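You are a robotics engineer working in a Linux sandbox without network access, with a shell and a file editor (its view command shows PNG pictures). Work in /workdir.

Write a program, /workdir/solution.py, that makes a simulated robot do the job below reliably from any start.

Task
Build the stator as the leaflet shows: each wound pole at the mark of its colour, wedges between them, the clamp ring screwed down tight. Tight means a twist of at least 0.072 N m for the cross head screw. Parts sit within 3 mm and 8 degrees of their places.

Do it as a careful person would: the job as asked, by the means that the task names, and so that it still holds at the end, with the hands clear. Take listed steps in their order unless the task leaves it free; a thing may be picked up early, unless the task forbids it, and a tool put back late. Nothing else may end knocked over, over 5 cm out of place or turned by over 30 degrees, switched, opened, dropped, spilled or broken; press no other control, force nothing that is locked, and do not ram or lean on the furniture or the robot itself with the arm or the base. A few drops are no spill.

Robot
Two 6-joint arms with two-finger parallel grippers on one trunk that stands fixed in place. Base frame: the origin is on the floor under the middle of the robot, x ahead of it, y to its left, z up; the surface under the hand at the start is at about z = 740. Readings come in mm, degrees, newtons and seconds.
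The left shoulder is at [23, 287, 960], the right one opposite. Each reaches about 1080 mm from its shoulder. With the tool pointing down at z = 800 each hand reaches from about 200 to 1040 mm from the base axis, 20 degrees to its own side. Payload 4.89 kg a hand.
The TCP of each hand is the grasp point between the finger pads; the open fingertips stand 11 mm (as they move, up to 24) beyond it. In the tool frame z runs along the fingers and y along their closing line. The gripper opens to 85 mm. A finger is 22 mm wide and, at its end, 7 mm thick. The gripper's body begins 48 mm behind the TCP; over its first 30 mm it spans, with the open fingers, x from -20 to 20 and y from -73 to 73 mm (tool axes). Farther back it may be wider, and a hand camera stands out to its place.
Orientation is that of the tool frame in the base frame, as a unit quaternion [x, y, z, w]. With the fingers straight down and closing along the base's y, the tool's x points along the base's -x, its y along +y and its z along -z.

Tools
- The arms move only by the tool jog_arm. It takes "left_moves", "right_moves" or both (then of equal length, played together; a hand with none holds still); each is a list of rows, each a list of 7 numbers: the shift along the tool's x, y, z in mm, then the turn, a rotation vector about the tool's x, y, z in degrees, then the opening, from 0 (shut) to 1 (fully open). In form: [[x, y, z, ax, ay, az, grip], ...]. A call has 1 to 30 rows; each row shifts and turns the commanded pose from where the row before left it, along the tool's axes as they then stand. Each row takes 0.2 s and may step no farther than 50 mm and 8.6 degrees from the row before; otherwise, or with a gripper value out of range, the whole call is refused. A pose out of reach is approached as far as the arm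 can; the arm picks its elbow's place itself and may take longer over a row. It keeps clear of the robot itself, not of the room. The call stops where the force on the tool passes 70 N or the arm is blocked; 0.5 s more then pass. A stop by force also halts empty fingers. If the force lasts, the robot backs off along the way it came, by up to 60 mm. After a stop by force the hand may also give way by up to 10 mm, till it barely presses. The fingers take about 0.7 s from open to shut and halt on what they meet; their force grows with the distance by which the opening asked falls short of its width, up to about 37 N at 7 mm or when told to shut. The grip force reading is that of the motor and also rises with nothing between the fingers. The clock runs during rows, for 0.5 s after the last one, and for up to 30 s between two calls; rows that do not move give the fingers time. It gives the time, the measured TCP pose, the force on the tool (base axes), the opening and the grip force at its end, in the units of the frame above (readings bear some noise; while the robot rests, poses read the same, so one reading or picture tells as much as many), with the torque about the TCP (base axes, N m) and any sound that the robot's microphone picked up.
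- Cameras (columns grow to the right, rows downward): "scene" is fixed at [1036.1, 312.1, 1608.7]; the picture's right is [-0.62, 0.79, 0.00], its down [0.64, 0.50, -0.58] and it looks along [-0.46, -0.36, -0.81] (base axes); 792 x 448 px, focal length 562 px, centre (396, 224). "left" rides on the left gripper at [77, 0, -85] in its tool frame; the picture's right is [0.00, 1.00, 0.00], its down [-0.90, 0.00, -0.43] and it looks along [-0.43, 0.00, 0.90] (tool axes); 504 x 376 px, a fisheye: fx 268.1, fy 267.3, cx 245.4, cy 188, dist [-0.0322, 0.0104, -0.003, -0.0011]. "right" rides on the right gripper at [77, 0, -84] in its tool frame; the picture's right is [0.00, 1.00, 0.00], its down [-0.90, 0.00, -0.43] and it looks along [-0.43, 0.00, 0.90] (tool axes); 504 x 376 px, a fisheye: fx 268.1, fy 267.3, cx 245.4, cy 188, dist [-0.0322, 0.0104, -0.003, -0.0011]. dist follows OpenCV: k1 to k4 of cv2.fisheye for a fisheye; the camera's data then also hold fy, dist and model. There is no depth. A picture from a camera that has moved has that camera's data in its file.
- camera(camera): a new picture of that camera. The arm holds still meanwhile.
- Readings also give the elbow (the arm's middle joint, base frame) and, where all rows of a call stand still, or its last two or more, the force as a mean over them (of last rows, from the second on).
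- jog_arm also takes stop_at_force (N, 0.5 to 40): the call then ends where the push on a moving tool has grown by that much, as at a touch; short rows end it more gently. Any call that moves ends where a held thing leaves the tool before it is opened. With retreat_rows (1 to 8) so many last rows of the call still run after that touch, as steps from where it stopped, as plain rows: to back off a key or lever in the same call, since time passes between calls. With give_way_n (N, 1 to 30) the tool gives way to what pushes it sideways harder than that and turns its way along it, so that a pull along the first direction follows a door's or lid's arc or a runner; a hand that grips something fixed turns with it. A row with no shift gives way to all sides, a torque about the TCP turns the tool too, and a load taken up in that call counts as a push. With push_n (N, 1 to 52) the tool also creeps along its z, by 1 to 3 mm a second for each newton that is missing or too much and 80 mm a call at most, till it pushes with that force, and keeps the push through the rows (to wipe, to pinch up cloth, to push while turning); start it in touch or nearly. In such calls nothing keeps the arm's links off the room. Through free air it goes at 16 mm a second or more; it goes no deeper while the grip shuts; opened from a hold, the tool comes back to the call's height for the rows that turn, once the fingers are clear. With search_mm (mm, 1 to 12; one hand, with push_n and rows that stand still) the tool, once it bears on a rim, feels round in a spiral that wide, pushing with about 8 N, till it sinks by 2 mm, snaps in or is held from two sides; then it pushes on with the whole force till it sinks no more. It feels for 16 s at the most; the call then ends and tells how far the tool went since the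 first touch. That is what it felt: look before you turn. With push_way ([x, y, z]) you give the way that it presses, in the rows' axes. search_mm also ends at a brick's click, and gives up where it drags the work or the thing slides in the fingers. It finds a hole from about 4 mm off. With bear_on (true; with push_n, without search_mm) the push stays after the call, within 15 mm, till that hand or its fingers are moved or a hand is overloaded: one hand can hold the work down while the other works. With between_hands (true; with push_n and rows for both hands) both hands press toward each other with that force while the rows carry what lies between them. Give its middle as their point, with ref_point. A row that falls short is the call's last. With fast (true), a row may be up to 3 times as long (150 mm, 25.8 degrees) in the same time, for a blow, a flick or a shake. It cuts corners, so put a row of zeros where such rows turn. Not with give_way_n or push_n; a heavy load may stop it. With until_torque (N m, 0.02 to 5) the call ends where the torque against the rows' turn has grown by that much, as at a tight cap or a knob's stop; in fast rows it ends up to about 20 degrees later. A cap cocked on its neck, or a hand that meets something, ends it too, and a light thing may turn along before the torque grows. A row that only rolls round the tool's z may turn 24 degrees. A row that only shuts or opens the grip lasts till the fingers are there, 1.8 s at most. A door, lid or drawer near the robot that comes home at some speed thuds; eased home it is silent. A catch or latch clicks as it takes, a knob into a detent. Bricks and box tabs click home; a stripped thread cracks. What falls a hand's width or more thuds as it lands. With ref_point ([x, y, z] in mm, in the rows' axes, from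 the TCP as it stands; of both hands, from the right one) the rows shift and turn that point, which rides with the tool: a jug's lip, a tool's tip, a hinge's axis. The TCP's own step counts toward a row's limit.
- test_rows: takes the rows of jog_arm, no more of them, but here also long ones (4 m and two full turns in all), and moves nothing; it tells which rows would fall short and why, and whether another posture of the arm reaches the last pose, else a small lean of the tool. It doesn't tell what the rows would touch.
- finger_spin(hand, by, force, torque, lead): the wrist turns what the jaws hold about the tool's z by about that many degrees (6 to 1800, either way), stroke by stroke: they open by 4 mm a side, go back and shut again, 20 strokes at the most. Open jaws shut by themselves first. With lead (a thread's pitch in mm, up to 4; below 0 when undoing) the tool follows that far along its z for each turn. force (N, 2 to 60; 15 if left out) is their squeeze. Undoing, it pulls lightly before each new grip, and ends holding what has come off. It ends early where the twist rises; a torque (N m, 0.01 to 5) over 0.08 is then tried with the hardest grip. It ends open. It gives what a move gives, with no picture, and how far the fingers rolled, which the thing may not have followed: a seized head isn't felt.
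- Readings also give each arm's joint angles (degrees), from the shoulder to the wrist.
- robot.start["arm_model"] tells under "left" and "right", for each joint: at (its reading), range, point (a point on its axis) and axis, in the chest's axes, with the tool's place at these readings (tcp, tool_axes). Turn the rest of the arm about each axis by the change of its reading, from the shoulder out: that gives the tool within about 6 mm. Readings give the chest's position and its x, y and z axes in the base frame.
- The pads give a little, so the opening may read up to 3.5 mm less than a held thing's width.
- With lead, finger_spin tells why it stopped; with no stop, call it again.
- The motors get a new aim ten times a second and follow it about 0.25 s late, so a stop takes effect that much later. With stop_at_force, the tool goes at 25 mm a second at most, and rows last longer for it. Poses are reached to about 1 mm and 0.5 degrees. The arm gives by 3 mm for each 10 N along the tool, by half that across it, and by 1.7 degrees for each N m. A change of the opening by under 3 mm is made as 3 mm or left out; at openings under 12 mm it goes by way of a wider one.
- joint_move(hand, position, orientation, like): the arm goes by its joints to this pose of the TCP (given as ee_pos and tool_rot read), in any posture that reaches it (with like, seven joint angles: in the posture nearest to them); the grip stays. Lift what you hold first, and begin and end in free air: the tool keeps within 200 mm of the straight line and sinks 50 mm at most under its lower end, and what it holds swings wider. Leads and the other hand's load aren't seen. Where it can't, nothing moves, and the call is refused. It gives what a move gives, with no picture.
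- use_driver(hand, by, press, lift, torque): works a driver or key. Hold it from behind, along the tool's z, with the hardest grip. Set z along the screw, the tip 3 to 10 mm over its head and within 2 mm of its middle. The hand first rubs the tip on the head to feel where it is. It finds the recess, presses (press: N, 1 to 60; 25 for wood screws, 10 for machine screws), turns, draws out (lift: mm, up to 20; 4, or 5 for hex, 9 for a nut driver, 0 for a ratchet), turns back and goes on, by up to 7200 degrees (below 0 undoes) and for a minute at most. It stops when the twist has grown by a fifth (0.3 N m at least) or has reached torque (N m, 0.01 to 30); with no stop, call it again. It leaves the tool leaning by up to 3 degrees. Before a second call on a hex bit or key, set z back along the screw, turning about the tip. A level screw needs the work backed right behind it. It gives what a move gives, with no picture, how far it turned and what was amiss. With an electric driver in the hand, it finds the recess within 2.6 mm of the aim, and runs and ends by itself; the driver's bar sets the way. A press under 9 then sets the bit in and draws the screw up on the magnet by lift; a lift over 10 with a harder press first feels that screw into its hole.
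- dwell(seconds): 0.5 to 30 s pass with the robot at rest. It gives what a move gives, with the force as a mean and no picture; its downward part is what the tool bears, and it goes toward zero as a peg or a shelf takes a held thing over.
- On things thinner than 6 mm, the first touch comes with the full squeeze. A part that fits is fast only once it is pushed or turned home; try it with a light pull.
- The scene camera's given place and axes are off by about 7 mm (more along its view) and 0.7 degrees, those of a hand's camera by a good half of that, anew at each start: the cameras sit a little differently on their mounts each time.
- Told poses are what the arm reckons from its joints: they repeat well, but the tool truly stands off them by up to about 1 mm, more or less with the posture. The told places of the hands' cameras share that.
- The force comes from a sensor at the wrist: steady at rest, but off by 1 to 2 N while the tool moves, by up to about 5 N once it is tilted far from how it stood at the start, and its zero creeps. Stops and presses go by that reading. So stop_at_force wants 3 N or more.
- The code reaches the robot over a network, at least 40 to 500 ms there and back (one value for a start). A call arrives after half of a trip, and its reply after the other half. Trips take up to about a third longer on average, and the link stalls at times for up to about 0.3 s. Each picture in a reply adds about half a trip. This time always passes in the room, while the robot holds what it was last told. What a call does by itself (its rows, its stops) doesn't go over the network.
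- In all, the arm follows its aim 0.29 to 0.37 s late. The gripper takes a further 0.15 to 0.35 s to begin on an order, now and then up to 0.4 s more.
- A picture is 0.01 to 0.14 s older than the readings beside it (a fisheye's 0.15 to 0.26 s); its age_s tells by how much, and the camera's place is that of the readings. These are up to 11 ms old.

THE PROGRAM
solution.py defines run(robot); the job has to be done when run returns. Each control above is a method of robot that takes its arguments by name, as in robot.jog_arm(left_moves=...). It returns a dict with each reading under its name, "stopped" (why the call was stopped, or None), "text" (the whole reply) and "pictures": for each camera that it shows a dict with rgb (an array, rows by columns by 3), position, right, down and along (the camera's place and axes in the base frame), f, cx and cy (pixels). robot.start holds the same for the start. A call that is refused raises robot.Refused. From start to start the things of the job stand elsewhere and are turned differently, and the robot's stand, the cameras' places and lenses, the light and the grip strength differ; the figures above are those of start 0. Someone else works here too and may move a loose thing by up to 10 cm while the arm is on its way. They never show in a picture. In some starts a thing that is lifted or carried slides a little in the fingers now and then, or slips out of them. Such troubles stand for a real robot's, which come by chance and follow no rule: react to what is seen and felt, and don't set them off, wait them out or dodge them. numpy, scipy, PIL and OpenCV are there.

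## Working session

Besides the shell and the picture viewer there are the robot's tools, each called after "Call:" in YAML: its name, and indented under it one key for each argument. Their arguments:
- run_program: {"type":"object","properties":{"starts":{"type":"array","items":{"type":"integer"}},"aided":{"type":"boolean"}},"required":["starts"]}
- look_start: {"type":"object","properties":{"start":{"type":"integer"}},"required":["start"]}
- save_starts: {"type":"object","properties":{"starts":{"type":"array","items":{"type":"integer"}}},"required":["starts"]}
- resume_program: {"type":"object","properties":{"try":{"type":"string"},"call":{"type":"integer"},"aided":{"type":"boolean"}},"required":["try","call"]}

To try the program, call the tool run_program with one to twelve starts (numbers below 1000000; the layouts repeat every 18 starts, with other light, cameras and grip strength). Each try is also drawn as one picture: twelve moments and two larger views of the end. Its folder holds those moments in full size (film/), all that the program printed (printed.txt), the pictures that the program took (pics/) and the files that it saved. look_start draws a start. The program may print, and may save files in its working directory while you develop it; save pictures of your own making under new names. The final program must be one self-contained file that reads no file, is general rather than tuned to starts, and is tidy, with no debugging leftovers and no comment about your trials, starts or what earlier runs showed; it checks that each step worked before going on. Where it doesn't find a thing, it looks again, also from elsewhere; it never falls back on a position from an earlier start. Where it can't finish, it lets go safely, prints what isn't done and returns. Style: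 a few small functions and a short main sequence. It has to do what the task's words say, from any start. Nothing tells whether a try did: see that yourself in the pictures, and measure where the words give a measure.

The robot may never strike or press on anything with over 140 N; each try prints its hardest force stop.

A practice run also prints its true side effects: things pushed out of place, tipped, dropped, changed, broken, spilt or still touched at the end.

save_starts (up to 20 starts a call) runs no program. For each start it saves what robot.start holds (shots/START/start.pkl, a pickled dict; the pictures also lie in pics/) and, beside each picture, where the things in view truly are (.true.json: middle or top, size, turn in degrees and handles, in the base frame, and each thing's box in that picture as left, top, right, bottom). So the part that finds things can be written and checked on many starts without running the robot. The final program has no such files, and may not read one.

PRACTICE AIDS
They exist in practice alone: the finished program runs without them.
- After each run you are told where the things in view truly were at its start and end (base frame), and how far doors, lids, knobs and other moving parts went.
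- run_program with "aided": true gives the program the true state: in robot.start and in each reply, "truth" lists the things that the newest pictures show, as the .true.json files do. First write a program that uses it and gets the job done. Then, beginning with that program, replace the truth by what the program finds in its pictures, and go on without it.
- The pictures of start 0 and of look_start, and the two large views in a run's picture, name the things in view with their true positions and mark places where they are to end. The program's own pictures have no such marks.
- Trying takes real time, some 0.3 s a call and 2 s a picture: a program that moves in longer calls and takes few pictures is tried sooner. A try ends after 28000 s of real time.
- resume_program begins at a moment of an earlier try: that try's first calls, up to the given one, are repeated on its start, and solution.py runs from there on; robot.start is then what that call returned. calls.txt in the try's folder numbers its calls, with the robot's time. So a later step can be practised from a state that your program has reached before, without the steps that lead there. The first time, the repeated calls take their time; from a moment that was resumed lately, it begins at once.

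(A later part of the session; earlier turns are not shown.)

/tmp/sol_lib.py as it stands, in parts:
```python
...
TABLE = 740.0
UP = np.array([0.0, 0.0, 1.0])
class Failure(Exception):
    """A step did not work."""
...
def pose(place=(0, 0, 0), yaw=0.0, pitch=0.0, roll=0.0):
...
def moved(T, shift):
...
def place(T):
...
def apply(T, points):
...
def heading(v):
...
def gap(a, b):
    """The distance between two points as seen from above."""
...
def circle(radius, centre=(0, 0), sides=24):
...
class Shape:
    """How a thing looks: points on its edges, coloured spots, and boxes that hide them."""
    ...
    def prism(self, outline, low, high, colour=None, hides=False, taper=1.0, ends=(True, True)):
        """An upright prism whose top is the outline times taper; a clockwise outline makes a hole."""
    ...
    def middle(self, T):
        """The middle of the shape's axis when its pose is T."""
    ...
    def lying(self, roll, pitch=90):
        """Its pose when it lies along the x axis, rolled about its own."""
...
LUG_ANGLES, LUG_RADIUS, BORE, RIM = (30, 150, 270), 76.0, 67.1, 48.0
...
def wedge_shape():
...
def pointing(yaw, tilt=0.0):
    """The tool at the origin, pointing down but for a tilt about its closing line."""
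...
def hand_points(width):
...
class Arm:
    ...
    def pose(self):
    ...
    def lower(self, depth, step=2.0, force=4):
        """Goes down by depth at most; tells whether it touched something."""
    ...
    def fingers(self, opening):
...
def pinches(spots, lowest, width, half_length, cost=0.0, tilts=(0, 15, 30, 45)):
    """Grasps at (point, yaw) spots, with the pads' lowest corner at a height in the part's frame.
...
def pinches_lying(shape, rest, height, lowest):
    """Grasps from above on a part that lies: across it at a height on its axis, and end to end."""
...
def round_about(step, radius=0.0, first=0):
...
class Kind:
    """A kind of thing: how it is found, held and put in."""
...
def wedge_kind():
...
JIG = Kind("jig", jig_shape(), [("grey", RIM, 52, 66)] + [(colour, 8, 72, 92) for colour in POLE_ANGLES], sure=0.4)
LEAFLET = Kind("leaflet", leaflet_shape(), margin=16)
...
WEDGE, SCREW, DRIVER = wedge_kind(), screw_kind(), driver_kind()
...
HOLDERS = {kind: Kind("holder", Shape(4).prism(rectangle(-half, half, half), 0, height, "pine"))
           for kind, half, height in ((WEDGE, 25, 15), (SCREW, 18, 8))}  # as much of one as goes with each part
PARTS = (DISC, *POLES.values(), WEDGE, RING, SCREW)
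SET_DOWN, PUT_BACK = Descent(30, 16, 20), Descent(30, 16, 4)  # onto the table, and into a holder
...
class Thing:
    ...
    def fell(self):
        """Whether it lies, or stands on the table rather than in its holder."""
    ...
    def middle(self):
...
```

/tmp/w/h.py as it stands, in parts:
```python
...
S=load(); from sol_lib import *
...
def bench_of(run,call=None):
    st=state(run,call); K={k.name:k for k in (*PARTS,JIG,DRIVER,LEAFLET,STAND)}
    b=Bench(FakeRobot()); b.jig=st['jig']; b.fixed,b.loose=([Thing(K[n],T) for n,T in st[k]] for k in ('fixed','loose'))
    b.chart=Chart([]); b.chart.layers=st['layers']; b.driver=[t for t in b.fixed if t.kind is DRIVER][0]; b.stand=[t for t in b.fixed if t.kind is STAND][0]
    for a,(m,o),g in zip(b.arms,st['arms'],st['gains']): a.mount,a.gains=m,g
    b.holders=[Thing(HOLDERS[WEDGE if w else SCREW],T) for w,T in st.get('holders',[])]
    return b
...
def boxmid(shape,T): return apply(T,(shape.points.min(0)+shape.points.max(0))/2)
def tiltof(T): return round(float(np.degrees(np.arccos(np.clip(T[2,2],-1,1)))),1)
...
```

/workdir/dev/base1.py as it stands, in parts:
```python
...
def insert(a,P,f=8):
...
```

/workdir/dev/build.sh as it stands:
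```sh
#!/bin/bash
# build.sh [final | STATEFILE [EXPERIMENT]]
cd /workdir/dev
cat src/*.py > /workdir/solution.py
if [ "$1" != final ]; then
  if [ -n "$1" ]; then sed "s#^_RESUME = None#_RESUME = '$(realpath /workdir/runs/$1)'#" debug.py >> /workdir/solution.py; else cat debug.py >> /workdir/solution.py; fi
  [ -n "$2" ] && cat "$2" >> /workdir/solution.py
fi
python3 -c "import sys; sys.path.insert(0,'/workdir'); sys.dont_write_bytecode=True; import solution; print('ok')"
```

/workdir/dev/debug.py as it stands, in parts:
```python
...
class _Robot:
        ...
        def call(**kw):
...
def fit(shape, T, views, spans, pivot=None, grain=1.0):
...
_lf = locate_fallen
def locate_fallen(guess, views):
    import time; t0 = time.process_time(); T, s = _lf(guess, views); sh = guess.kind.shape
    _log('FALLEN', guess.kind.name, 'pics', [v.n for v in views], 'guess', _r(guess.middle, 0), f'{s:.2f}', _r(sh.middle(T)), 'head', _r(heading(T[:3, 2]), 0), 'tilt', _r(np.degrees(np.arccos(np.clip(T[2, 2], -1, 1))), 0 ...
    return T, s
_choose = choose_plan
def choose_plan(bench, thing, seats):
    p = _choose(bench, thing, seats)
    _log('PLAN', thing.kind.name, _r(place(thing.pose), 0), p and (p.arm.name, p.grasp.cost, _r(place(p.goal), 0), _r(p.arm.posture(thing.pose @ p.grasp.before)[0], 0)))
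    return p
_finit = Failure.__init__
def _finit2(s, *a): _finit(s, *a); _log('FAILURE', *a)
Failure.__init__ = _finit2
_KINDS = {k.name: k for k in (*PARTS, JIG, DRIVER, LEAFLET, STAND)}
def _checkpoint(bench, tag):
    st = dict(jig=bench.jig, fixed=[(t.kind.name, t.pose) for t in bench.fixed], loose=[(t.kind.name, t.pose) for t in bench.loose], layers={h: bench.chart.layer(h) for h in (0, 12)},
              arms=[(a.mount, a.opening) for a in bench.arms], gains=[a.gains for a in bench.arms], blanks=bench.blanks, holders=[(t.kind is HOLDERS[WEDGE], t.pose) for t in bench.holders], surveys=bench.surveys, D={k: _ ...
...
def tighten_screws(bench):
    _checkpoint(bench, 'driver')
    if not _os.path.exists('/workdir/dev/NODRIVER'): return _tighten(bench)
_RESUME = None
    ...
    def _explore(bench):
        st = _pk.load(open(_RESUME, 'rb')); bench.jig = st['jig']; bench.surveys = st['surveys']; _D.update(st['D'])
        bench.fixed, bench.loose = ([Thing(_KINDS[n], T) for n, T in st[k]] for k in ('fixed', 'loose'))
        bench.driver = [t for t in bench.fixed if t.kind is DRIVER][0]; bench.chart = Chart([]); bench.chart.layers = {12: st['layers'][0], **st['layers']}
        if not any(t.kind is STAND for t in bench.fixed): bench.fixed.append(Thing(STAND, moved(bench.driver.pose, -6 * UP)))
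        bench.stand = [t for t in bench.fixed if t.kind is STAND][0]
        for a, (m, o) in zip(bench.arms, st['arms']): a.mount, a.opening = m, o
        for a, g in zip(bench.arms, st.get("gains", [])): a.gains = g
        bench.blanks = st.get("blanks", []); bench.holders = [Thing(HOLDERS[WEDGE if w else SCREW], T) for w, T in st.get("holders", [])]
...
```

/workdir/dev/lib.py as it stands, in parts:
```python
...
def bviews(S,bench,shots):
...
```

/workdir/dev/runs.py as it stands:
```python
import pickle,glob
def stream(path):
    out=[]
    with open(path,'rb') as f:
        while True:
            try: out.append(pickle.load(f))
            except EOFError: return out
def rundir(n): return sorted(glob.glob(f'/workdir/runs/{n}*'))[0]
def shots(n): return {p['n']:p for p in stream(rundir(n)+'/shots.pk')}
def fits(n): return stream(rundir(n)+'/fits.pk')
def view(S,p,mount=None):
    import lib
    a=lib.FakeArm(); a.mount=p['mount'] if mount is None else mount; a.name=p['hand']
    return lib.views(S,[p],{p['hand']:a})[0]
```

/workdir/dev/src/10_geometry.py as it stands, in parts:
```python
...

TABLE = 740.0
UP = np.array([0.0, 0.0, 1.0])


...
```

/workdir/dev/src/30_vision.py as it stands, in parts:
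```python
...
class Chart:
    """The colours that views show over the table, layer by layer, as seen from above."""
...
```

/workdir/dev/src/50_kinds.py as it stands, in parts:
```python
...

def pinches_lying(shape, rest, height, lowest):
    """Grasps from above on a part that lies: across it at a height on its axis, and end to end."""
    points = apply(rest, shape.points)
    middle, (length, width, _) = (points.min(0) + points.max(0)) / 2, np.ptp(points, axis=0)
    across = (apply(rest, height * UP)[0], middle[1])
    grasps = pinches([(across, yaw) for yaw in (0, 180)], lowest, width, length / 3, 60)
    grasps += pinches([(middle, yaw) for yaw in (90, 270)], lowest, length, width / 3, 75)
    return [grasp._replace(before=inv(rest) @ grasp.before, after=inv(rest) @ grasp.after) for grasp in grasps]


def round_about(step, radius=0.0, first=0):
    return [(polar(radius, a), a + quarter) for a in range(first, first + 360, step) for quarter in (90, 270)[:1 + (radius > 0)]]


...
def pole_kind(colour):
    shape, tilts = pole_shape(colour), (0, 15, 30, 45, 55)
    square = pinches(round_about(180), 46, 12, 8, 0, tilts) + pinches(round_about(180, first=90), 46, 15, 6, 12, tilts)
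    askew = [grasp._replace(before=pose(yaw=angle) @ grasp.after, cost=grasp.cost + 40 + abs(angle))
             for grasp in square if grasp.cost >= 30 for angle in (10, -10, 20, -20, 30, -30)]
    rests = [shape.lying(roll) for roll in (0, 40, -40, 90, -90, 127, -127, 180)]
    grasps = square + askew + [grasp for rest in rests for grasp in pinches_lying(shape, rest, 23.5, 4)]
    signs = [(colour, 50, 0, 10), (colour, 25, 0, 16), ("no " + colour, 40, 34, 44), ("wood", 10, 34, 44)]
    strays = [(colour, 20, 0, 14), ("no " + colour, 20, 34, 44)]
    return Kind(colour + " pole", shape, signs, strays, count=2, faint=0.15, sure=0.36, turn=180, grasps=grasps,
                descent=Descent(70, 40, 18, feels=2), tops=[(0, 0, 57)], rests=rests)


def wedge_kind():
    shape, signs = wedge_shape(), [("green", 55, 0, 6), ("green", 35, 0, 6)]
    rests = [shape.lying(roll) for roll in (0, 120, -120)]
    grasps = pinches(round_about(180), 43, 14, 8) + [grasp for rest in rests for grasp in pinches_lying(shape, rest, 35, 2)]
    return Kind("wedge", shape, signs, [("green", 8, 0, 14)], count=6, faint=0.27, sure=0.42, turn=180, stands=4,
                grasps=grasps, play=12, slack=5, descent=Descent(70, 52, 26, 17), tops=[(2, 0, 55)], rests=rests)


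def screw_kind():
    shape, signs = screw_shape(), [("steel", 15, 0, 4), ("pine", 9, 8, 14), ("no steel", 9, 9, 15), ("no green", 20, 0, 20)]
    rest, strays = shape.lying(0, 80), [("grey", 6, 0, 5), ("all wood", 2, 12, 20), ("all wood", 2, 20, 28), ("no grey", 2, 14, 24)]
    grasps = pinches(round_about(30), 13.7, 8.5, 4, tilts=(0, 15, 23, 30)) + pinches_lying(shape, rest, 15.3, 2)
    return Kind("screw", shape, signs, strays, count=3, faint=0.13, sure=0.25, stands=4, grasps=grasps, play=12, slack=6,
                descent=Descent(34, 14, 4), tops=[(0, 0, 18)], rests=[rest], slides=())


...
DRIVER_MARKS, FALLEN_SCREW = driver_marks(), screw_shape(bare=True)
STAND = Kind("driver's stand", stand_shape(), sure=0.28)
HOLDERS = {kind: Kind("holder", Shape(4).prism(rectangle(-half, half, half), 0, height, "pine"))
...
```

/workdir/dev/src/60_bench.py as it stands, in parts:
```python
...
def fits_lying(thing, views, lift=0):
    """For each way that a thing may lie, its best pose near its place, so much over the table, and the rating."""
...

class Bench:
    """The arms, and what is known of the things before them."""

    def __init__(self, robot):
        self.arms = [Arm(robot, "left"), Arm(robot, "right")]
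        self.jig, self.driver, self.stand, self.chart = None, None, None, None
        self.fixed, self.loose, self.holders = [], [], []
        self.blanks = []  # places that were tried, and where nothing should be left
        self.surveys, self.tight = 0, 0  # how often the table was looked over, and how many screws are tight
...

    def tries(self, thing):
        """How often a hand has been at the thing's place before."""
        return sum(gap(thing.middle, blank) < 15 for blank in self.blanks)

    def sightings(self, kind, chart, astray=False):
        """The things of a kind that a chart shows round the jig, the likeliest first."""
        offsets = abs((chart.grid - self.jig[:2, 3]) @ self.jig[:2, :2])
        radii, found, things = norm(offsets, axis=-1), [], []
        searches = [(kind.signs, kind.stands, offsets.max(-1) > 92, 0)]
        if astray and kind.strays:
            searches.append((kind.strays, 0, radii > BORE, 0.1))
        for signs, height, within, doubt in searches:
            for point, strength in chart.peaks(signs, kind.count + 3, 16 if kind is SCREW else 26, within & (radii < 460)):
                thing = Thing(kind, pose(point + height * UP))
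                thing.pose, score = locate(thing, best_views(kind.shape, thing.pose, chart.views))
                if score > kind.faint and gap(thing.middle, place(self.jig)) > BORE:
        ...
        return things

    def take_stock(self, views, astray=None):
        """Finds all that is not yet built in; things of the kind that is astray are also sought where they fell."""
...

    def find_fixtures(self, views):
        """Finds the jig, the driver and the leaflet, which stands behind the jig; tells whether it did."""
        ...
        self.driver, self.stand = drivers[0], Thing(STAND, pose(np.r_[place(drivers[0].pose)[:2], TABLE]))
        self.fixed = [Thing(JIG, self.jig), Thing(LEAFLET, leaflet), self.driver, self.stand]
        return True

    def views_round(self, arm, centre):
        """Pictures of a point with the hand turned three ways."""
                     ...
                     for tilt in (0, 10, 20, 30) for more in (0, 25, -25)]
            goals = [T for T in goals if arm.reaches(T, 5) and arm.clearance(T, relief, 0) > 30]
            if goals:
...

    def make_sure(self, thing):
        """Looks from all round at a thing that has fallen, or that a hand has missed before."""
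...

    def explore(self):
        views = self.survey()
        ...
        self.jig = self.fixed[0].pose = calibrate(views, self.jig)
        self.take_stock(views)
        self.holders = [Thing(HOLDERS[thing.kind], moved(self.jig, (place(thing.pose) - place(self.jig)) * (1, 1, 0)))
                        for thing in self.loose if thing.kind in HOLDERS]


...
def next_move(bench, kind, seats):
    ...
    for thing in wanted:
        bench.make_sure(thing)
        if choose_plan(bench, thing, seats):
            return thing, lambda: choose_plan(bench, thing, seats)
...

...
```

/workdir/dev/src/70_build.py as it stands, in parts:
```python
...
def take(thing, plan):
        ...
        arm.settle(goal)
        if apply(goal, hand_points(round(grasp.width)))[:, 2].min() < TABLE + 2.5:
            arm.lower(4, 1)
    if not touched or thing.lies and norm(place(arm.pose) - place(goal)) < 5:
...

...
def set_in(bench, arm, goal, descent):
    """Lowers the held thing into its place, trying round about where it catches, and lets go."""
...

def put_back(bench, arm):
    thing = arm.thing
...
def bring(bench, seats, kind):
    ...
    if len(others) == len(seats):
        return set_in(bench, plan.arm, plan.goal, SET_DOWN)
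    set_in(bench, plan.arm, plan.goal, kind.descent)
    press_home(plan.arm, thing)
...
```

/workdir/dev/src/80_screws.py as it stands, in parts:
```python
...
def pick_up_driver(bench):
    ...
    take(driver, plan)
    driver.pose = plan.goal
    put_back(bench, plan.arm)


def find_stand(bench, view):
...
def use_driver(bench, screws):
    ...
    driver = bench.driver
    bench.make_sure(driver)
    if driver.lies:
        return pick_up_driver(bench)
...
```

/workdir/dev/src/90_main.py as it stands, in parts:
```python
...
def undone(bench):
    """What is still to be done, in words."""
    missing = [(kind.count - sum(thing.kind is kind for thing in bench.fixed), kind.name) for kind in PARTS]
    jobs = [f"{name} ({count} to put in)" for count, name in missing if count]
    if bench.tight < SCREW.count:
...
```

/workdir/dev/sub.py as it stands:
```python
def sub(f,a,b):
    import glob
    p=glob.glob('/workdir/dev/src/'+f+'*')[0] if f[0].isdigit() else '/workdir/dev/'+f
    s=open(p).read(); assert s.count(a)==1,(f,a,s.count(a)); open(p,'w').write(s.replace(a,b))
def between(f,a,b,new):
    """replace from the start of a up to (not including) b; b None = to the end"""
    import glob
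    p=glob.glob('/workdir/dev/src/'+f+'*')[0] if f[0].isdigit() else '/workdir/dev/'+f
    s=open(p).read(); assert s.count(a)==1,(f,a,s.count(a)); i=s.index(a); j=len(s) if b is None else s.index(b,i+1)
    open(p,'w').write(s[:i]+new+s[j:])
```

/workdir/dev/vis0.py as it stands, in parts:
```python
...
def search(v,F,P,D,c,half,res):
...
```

View /tmp/m.png

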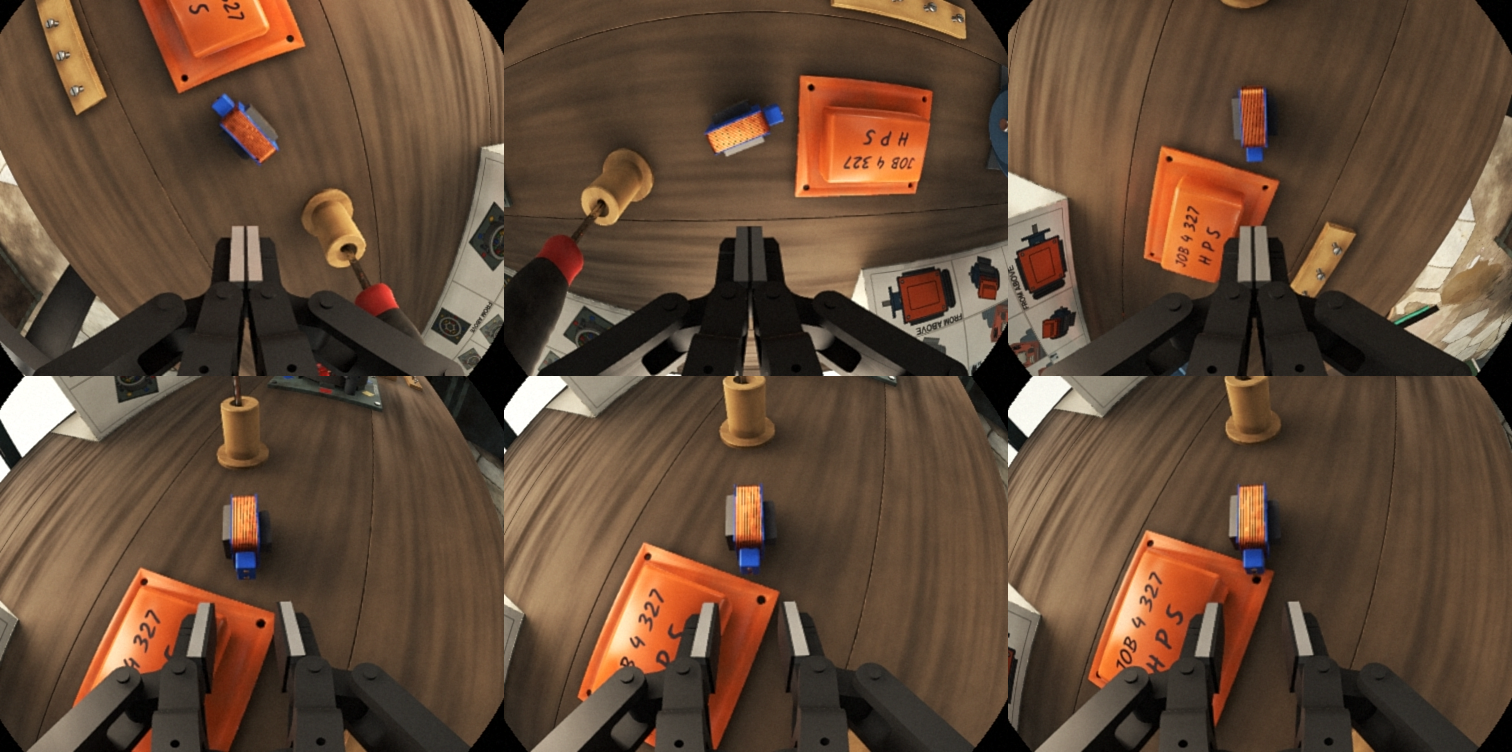

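```bash
cd /workdir/dev; cat > /tmp/w/ed3.py <<'E'
import sys; sys.path.insert(0,'/workdir/dev')
from sub import *
sub('50','''STAND = Kind(''','''FENCE = Kind("edge of the work", Shape(6).prism(circle(WORK, sides=36), 44, 45), margin=8)  # other things lie beyond
STAND = Kind(''')
sub('10','TABLE = 740.0\n','TABLE = 740.0\nWORK = 445.0  # how far from the jig the things of this job lie\n')
sub('60','radii < 460','radii < WORK')
sub('60','[Thing(JIG, self.jig), Thing(LEAFLET, leaflet),','[Thing(JIG, self.jig), Thing(FENCE, self.jig), Thing(LEAFLET, leaflet),')
between('50','def pinches_lying','def round_about','''def pinches_lying(shape, rest, heights, lowest, end_lifts=(0,)):
    """Grasps from above on a part that lies: across it at heights on its axis, and end to end."""
    points = apply(rest, shape.points)
    middle, (length, width, _) = (points.min(0) + points.max(0)) / 2, np.ptp(points, axis=0)
    spots = [((apply(rest, height * UP)[0], middle[1]), yaw) for height in heights for yaw in (0, 180)]
    grasps = pinches(spots, lowest, width, length / 3, 60)
    for lift, aside in product(end_lifts, (0, 7, -7)):
        spots = [(middle + (0, aside, 0), yaw) for yaw in (90, 270)]
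        grasps += pinches(spots, lowest + lift, length, width / 3, 75 + 5 * (lift + abs(aside)))
    return [grasp._replace(before=inv(rest) @ grasp.before, after=inv(rest) @ grasp.after) for grasp in grasps]


''')
sub('50','pinches_lying(shape, rest, 23.5, 4)','pinches_lying(shape, rest, [23.5], 4)')
sub('50','pinches_lying(shape, rest, 15.3, 2)','pinches_lying(shape, rest, [15.3], 2)')
between('50','def wedge_kind','    return Kind("wedge"','''def wedge_kind():
    """On its broad face a wedge gives no hold across; it is then taken by its ends and rolled over."""
    shape, signs = wedge_shape(), [("green", 55, 0, 6), ("green", 35, 0, 6)]
    rests, grasps = [shape.lying(roll) for roll in (0, 90, -90, 120, -120)], pinches(round_about(180), 43, 14, 8)
    for rest in rests:
        grasps += pinches_lying(shape, rest, [] if rest is rests[0] else [35], 2, (0, 7))
''')
between('60','def locate_fallen','class Bench','''def locate_fallen(guess, views):
    """The pose and rating of a thing that may have fallen: it may lie on something low, or lean on it."""
    kind, fallen = guess.kind, Thing(guess.kind, pose(np.r_[guess.middle[:2], TABLE]))
    shape, level = fallen.looks, []
    for lift in (0, 8, 16):
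        level += fits_lying(fallen, views, lift)
    for lift in {0, 8, kind.stands}:
        level.append(fit(shape, moved(fallen.pose, lift * UP), views, (15, 15, 0, 0, 0, kind.turn)))
    starts = [T for T, _ in sorted(level, key=lambda result: -result[1])[:4]]
    starts += [T @ pose(2 * shape.middle(np.eye(4)), roll=180) for T in starts if kind.rests]
    leaning = [fit(shape, T, views, (4, 4, 8, 24, 24, 5), pose(shape.middle(T), heading(T[:3, 2]))) for T in starts]
    return best_of(level + [(T, score - 0.05) for T, score in leaning if apply(T, shape.points)[:, 2].min() > TABLE - 3])


''')
between('60','    def take_stock','    def find_fixtures','''    def examine(self, thing):
        """Looks at a thing from all round to find how it lies; tells whether it is there."""
        arm = min(self.arms, key=lambda arm: gap(arm.base, thing.middle))
        views = self.views_round(arm, thing.middle, 70 if thing.kind is SCREW else 120)
        T, score = locate_fallen(thing, views) if views else (None, 0)
        if score > thing.kind.sure and gap(thing.kind.shape.middle(T), place(self.jig)) > BORE:
            thing.pose = T
            return True
        self.blanks.append(thing.middle)
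        return False

    def confirmed(self, kind, astray):
        """The sightings of a kind that hold good; what has fallen, or strayed, is examined first."""
        known, things = [thing.middle for thing in (*self.loose, self.driver) if not thing.fell], []
        for thing in self.sightings(kind, self.chart, astray):
            strayed = astray and (self.tries(thing) or gap(known, thing.middle).min() > 8)
            if not (strayed or thing.fell) or self.examine(thing):
                if all(gap(thing.middle, other.middle) > 10 for other in things):
                    things.append(thing)
                    yield thing

    def take_stock(self, views, astray=None):
        """Finds all that is not yet built in; things of the kind that is astray are also sought where they fell."""
        self.chart = Chart(views)
        self.loose = [thing for kind in PARTS for thing in islice(self.confirmed(kind, kind is astray), self.missing(kind))]
        self.driver.pose = next(self.confirmed(DRIVER, DRIVER is astray), self.driver).pose

''')
sub('60','''    def tries(self''','''    def missing(self, kind):
        return kind.count - sum(thing.kind is kind for thing in self.fixed)

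    def tries(self''')
sub('90','''    missing = [(kind.count - sum(thing.kind is kind for thing in bench.fixed), kind.name) for kind in PARTS]
    jobs = [f"{name} ({count} to put in)" for count, name in missing if count]''','''    jobs = [f"{kind.name} ({bench.missing(kind)} to put in)" for kind in PARTS if bench.missing(kind)]''')
between('60','    def make_sure','    def explore','')
sub('60','gap(known, thing.middle).min() > 8','all(gap(spot, thing.middle) > 8 for spot in known)')
between('60','    def views_round','            goals = [T for T in goals','''    def views_round(self, arm, centre, distance=120):
        """Pictures of a point with the hand turned three ways."""
        self.call(arm)
        arm.fingers(0)
        relief, outward, views = self.relief(), heading(centre - arm.base), []
        for roll in (-110, 0, 110):
            goals = [pose(centre, outward, -tilt) @ pointing(roll + more) @ pose((-35, 0, -distance - back))
                     for back in (0, 50) for tilt in (0, 10, 20, 30) for more in (0, 25, -25)]
''')
sub('60','''        bench.make_sure(thing)
        if choose_plan''','''        if choose_plan''')
sub('60','''            bench.make_sure(thing)
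''','')
sub('80','''    bench.make_sure(driver)
''','')
sub('60','''        self.take_stock(views)
''','''        self.blanks = [apply(self.jig, (x, y, 0)) for x in (-82, 82) for y in (-82, 82)]  # the jig's own bolts
        self.take_stock(views)
''')
sub('70','''        return set_in(bench, plan.arm, plan.goal, SET_DOWN)
''','''        return set_down(bench, plan)
''')
sub('70','''def put_back(''','''def set_down(bench, plan):
    """Sets the held thing on the table, and looks how it has come to rest unless it stands there firmly."""
    thing = plan.arm.thing
    set_in(bench, plan.arm, plan.goal, SET_DOWN)
    if thing.fell and not bench.examine(thing):
        raise Failure(f"the {thing.kind.name} did not stay where it was put")


def put_back(''')
sub('70','if apply(goal, hand_points(round(grasp.width)))[:, 2].min() < TABLE + 2.5:\n            arm.lower(4, 1)','if thing.lies and thing.kind in HOLDERS:  # a thin part is taken with the fingertips on the ground\n            arm.lower(6, 1)')
sub('80','''    driver.pose = plan.goal
    put_back(bench, plan.arm)''','''    driver.pose = plan.goal
    if driver.lies:
        return set_down(bench, plan)
    put_back(bench, plan.arm)''')
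sub('debug.py','(*PARTS, JIG, DRIVER, LEAFLET, STAND)}','(*PARTS, JIG, DRIVER, LEAFLET, STAND, FENCE)}')
sub('debug.py','        bench.stand = [t','        if not any(t.kind is FENCE for t in bench.fixed): bench.fixed.append(Thing(FENCE, bench.jig))\n        bench.stand = [t')
E
python3 /tmp/w/ed3.py; sed -i 's/LEAFLET,STAND)}/LEAFLET,STAND,FENCE)}/' /tmp/w/h.py; ./build.sh; cat > /tmp/w/b1.py <<'E'
# benchmark of locate_fallen on recorded examinations
from h import *
import re,sol_lib
seen=set()
for run in sys.argv[1:]:
    b=bench_of(run); SH=runs.shots(run)
    for l in open(runs.rundir(run)+'/log.txt'):
        m=re.search(r'FALLEN (.*) pics (\[.*?\]) guess (\[.*?\]) ([\d.]+) (\[.*?\])',l)
        if not m or float(m[4])<0.3: continue
        kind=next(k for k in (*PARTS,DRIVER) if k.name==m[1]); ns=eval(m[2]); g=np.array(eval(m[3])); key=(run,m[1],tuple((np.array(eval(m[5]))[:2]//25).tolist()))
        if key in seen: continue
        seen.add(key); V=bviews(S,b,[SH[n] for n in ns])
        tr=[t for n in ns for t in SH[n]['truth'] or [] if kind.name.split()[-1] in t['name'] and gap(t['centre'],g)<30]
        got={}
        def best_of(r,f=S.best_of):
            if sys._getframe(1).f_code.co_name=='locate_fallen': got.update(sys._getframe(1).f_locals)
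            return f(r)
        keep=sol_lib.best_of; sol_lib.best_of=best_of
        t0=time.time(); T,s=locate_fallen(Thing(kind,pose(np.r_[g[:2],TABLE])),V); sol_lib.best_of=keep
        L=keep(got['level']); F=keep(got['leaning']); t=min(tr,key=lambda t:gap(t['centre'],boxmid(kind.shape,T)),default=None)
        d=lambda T:f"{(boxmid(kind.shape,T)-(t['centre'] if t else 0)).round(0).astype(int).tolist()} t{tiltof(T):.0f} u{T[2,:2].round(1).tolist()}"
        print(run[-4:],ns[0],kind.name,t and (t['centre'],t['tilt']),f'| L {L[1]:.2f}',d(L[0]),f'| F {F[1]:.2f}',d(F[0]),'->','L' if T is L[0] else 'F' if T is F[0] else d(T),f'{time.time()-t0:.0f}s',flush=True)
E
cd /tmp/w; export OMP_NUM_THREADS=1; (timeout 570 python3 b1.py 044_start4032 044_start4037 > o1 2>&1 &  sleep 3; timeout 560 python3 b1.py 044_start4034 044_start4043 > o2 2>&1; wait); cat o1 o2
```

```text
ok
4032 45 yellow pole ([823.0, -63.0, 756.0], 90) | L 0.75 [0, 0, 0] t90 u[-1.0, 0.0] | F 0.75 [0, 1, 0] t90 u[-1.0, 0.0] -> L 68s
4032 62 blue pole ([887.0, 42.0, 768.0], 0) | L 0.46 [1, -1, 2] t0 u[0.0, 0.0] | F 0.47 [1, -1, 2] t1 u[-0.0, -0.0] -> L 64s
4032 77 wedge ([542.0, -13.0, 745.0], 90) | L 0.70 [0, -1, 0] t90 u[0.5, -0.9] | F 0.72 [0, -1, -1] t91 u[0.5, -0.9] -> L 38s
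4032 104 wedge ([552.0, -19.0, 745.0], 90) | L 0.81 [0, -1, 0] t90 u[0.5, -0.9] | F 0.81 [0, -1, 0] t90 u[0.5, -0.9] -> L 34s
4032 125 wedge ([464.0, 2.0, 761.0], 90) | L 0.80 [-1, 0, 0] t90 u[0.5, -0.9] | F 0.81 [-1, 0, 0] t90 u[0.5, -0.9] -> L 33s
4032 136 wedge ([548.0, -315.0, 767.0], 0) | L 0.67 [0, 0, 0] t0 u[0.0, 0.0] | F 0.68 [-1, -1, 1] t2 u[0.0, -0.0] -> L 22s
4032 165 wedge ([537.0, 9.0, 747.0], 90) | L 0.59 [-2, 0, 3] t90 u[-0.0, -1.0] | F 0.64 [-2, 0, 4] t89 u[0.0, -1.0] -> L 20s
4032 268 screw ([577.0, 19.0, 743.0], 80) | L 0.46 [1, -1, 1] t80 u[-1.0, 0.0] | F 0.51 [6, -3, -4] t6 u[-0.1, -0.0] -> L 3s
4032 273 screw ([412.0, -261.0, 743.0], 80) | L 0.39 [0, -2, 1] t80 u[-1.0, 0.0] | F 0.46 [-1, -2, 0] t71 u[-0.9, -0.2] -> F 3s
4037 42 red pole ([768.0, 26.0, 756.0], 90) | L 0.60 [-1, 1, 0] t90 u[-0.0, -1.0] | F 0.61 [-1, 1, 0] t92 u[-0.0, -1.0] -> L 55s
4037 81 blue pole ([424.0, -114.0, 768.0], 0) | L 0.53 [0, 0, 2] t0 u[0.0, 0.0] | F 0.54 [0, 0, 3] t2 u[0.0, -0.0] -> L 54s
4037 86 blue pole ([978.0, 20.0, 768.0], 0) | L 0.54 [0, 1, 2] t0 u[0.0, 0.0] | F 0.55 [0, 2, 2] t0 u[-0.0, -0.0] -> L 55s
4037 121 wedge ([541.0, 105.0, 753.0], 74) | L 0.63 [0, 1, 2] t90 u[-1.0, 0.0] | F 0.75 [0, 2, 0] t73 u[-1.0, 0.0] -> F 33s
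4037 131 wedge ([606.0, -66.0, 751.0], 80) | L 0.60 [-1, -3, 2] t90 u[0.5, 0.9] | F 0.72 [1, 0, 0] t82 u[0.4, -0.9] -> F 38s
4037 156 wedge ([419.0, -118.0, 745.0], 90) | L 0.82 [1, 0, 0] t90 u[0.5, -0.9] | F 0.83 [1, 0, 1] t91 u[0.5, -0.9] -> L 34s
4034 20 disc ([986.0, 60.0, 749.0], 0) | L 0.85 [0, -1, 0] t0 u[0.0, 0.0] | F 0.87 [0, -1, 1] t1 u[0.0, -0.0] -> L 8s
4034 35 red pole ([723.0, -34.0, 756.0], 90) | L 0.72 [-2, 1, 0] t90 u[1.0, 0.0] | F 0.72 [-2, 1, 0] t93 u[1.0, -0.0] -> L 76s
4034 52 yellow pole ([723.0, 17.0, 756.0], 90) | L 0.68 [0, 0, 0] t90 u[-1.0, 0.0] | F 0.71 [1, 1, -2] t89 u[-1.0, -0.1] -> L 75s
4034 57 yellow pole ([673.0, -139.0, 768.0], 0) | L 0.58 [-1, 0, 1] t0 u[0.0, 0.0] | F 0.58 [-1, 0, 1] t0 u[-0.0, -0.0] -> L 57s
4034 74 blue pole ([707.0, 142.0, 768.0], 0) | L 0.50 [-1, -1, 2] t0 u[0.0, 0.0] | F 0.50 [-1, -1, 2] t0 u[-0.0, 0.0] -> L 51s
4034 109 wedge ([787.0, -282.0, 761.0], 90) | L 0.81 [-1, 0, 0] t90 u[0.5, -0.9] | F 0.81 [-1, 0, 0] t90 u[0.5, -0.9] -> L 35s
4034 114 wedge ([661.0, 115.0, 767.0], 0) | L 0.72 [-1, -1, 0] t0 u[0.0, 0.0] | F 0.72 [-1, -1, 0] t0 u[-0.0, -0.0] -> L 24s
4034 119 wedge ([743.0, -169.0, 747.0], 90) | L 0.77 [-1, 0, 0] t90 u[-1.0, 0.0] | F 0.77 [-1, 0, 0] t89 u[-1.0, 0.0] -> L 34s
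4034 163 wedge ([702.0, -221.0, 751.0], 90) | L 0.72 [-6, -1, -1] t90 u[-0.0, 1.0] | F 0.75 [-2, 0, -2] t89 u[0.7, -0.7] -> L 38s
4034 166 wedge ([855.0, -272.0, 745.0], 90) | L 0.71 [-1, 0, 0] t90 u[0.5, 0.9] | F 0.72 [-1, 0, 0] t89 u[0.5, 0.9] -> L 39s
4034 174 wedge ([677.0, 94.0, 745.0], 90) | L 0.75 [-1, -1, 0] t90 u[0.5, 0.9] | F 0.77 [-1, -2, -1] t90 u[0.5, 0.9] -> L 22s
4034 317 screw None | L 0.39 [748, -255, 749] t0 u[0.0, 0.0] | F 0.48 [748, -256, 745] t2 u[-0.0, -0.0] -> [748, -256, 747] t1 u[0.0, 0.0] 3s
4043 20 disc ([985.0, 194.0, 749.0], 0) | L 0.86 [-1, 3, 0] t0 u[0.0, 0.0] | F 0.87 [-1, 3, 0] t1 u[0.0, -0.0] -> L 11s
4043 51 yellow pole ([770.0, 125.0, 756.0], 90) | L 0.72 [-1, 2, 0] t90 u[1.0, 0.0] | F 0.75 [-1, 2, 2] t90 u[1.0, -0.0] -> L 83s
```

```bash
cd /workdir; ls; ls dev dev/src; wc -l dev/src/*; ls runs | tail -20
```

```text
dev
pics
runs
shots
solution.py
start0
dev:
base0.py
base1.py
build.sh
data.py
debug.py
geo.py
inhand.py
lib.py
mont.py
mz.sh
pics.py
runs.py
show.py
src
sub.py
sum.sh
vis0.py

dev/src:
10_geometry.py
20_shapes.py
30_vision.py
40_arm.py
50_kinds.py
60_bench.py
70_build.py
80_screws.py
90_main.py
   79 dev/src/10_geometry.py
  195 dev/src/20_shapes.py
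  211 dev/src/30_vision.py
  197 dev/src/40_arm.py
  172 dev/src/50_kinds.py
  305 dev/src/60_bench.py
  178 dev/src/70_build.py
  161 dev/src/80_screws.py
   35 dev/src/90_main.py
 1533 total
033_start1023
034_start1023
035_start1023
036_start1023
037_start2004
037_start2005
037_start2006
037_start2007
037_start2008
037_start2009
043_start2006
043_start3002
043_start3033
043_start3034
043_start3057
043_start3064
044_start4032
044_start4034
044_start4037
044_start4043
```

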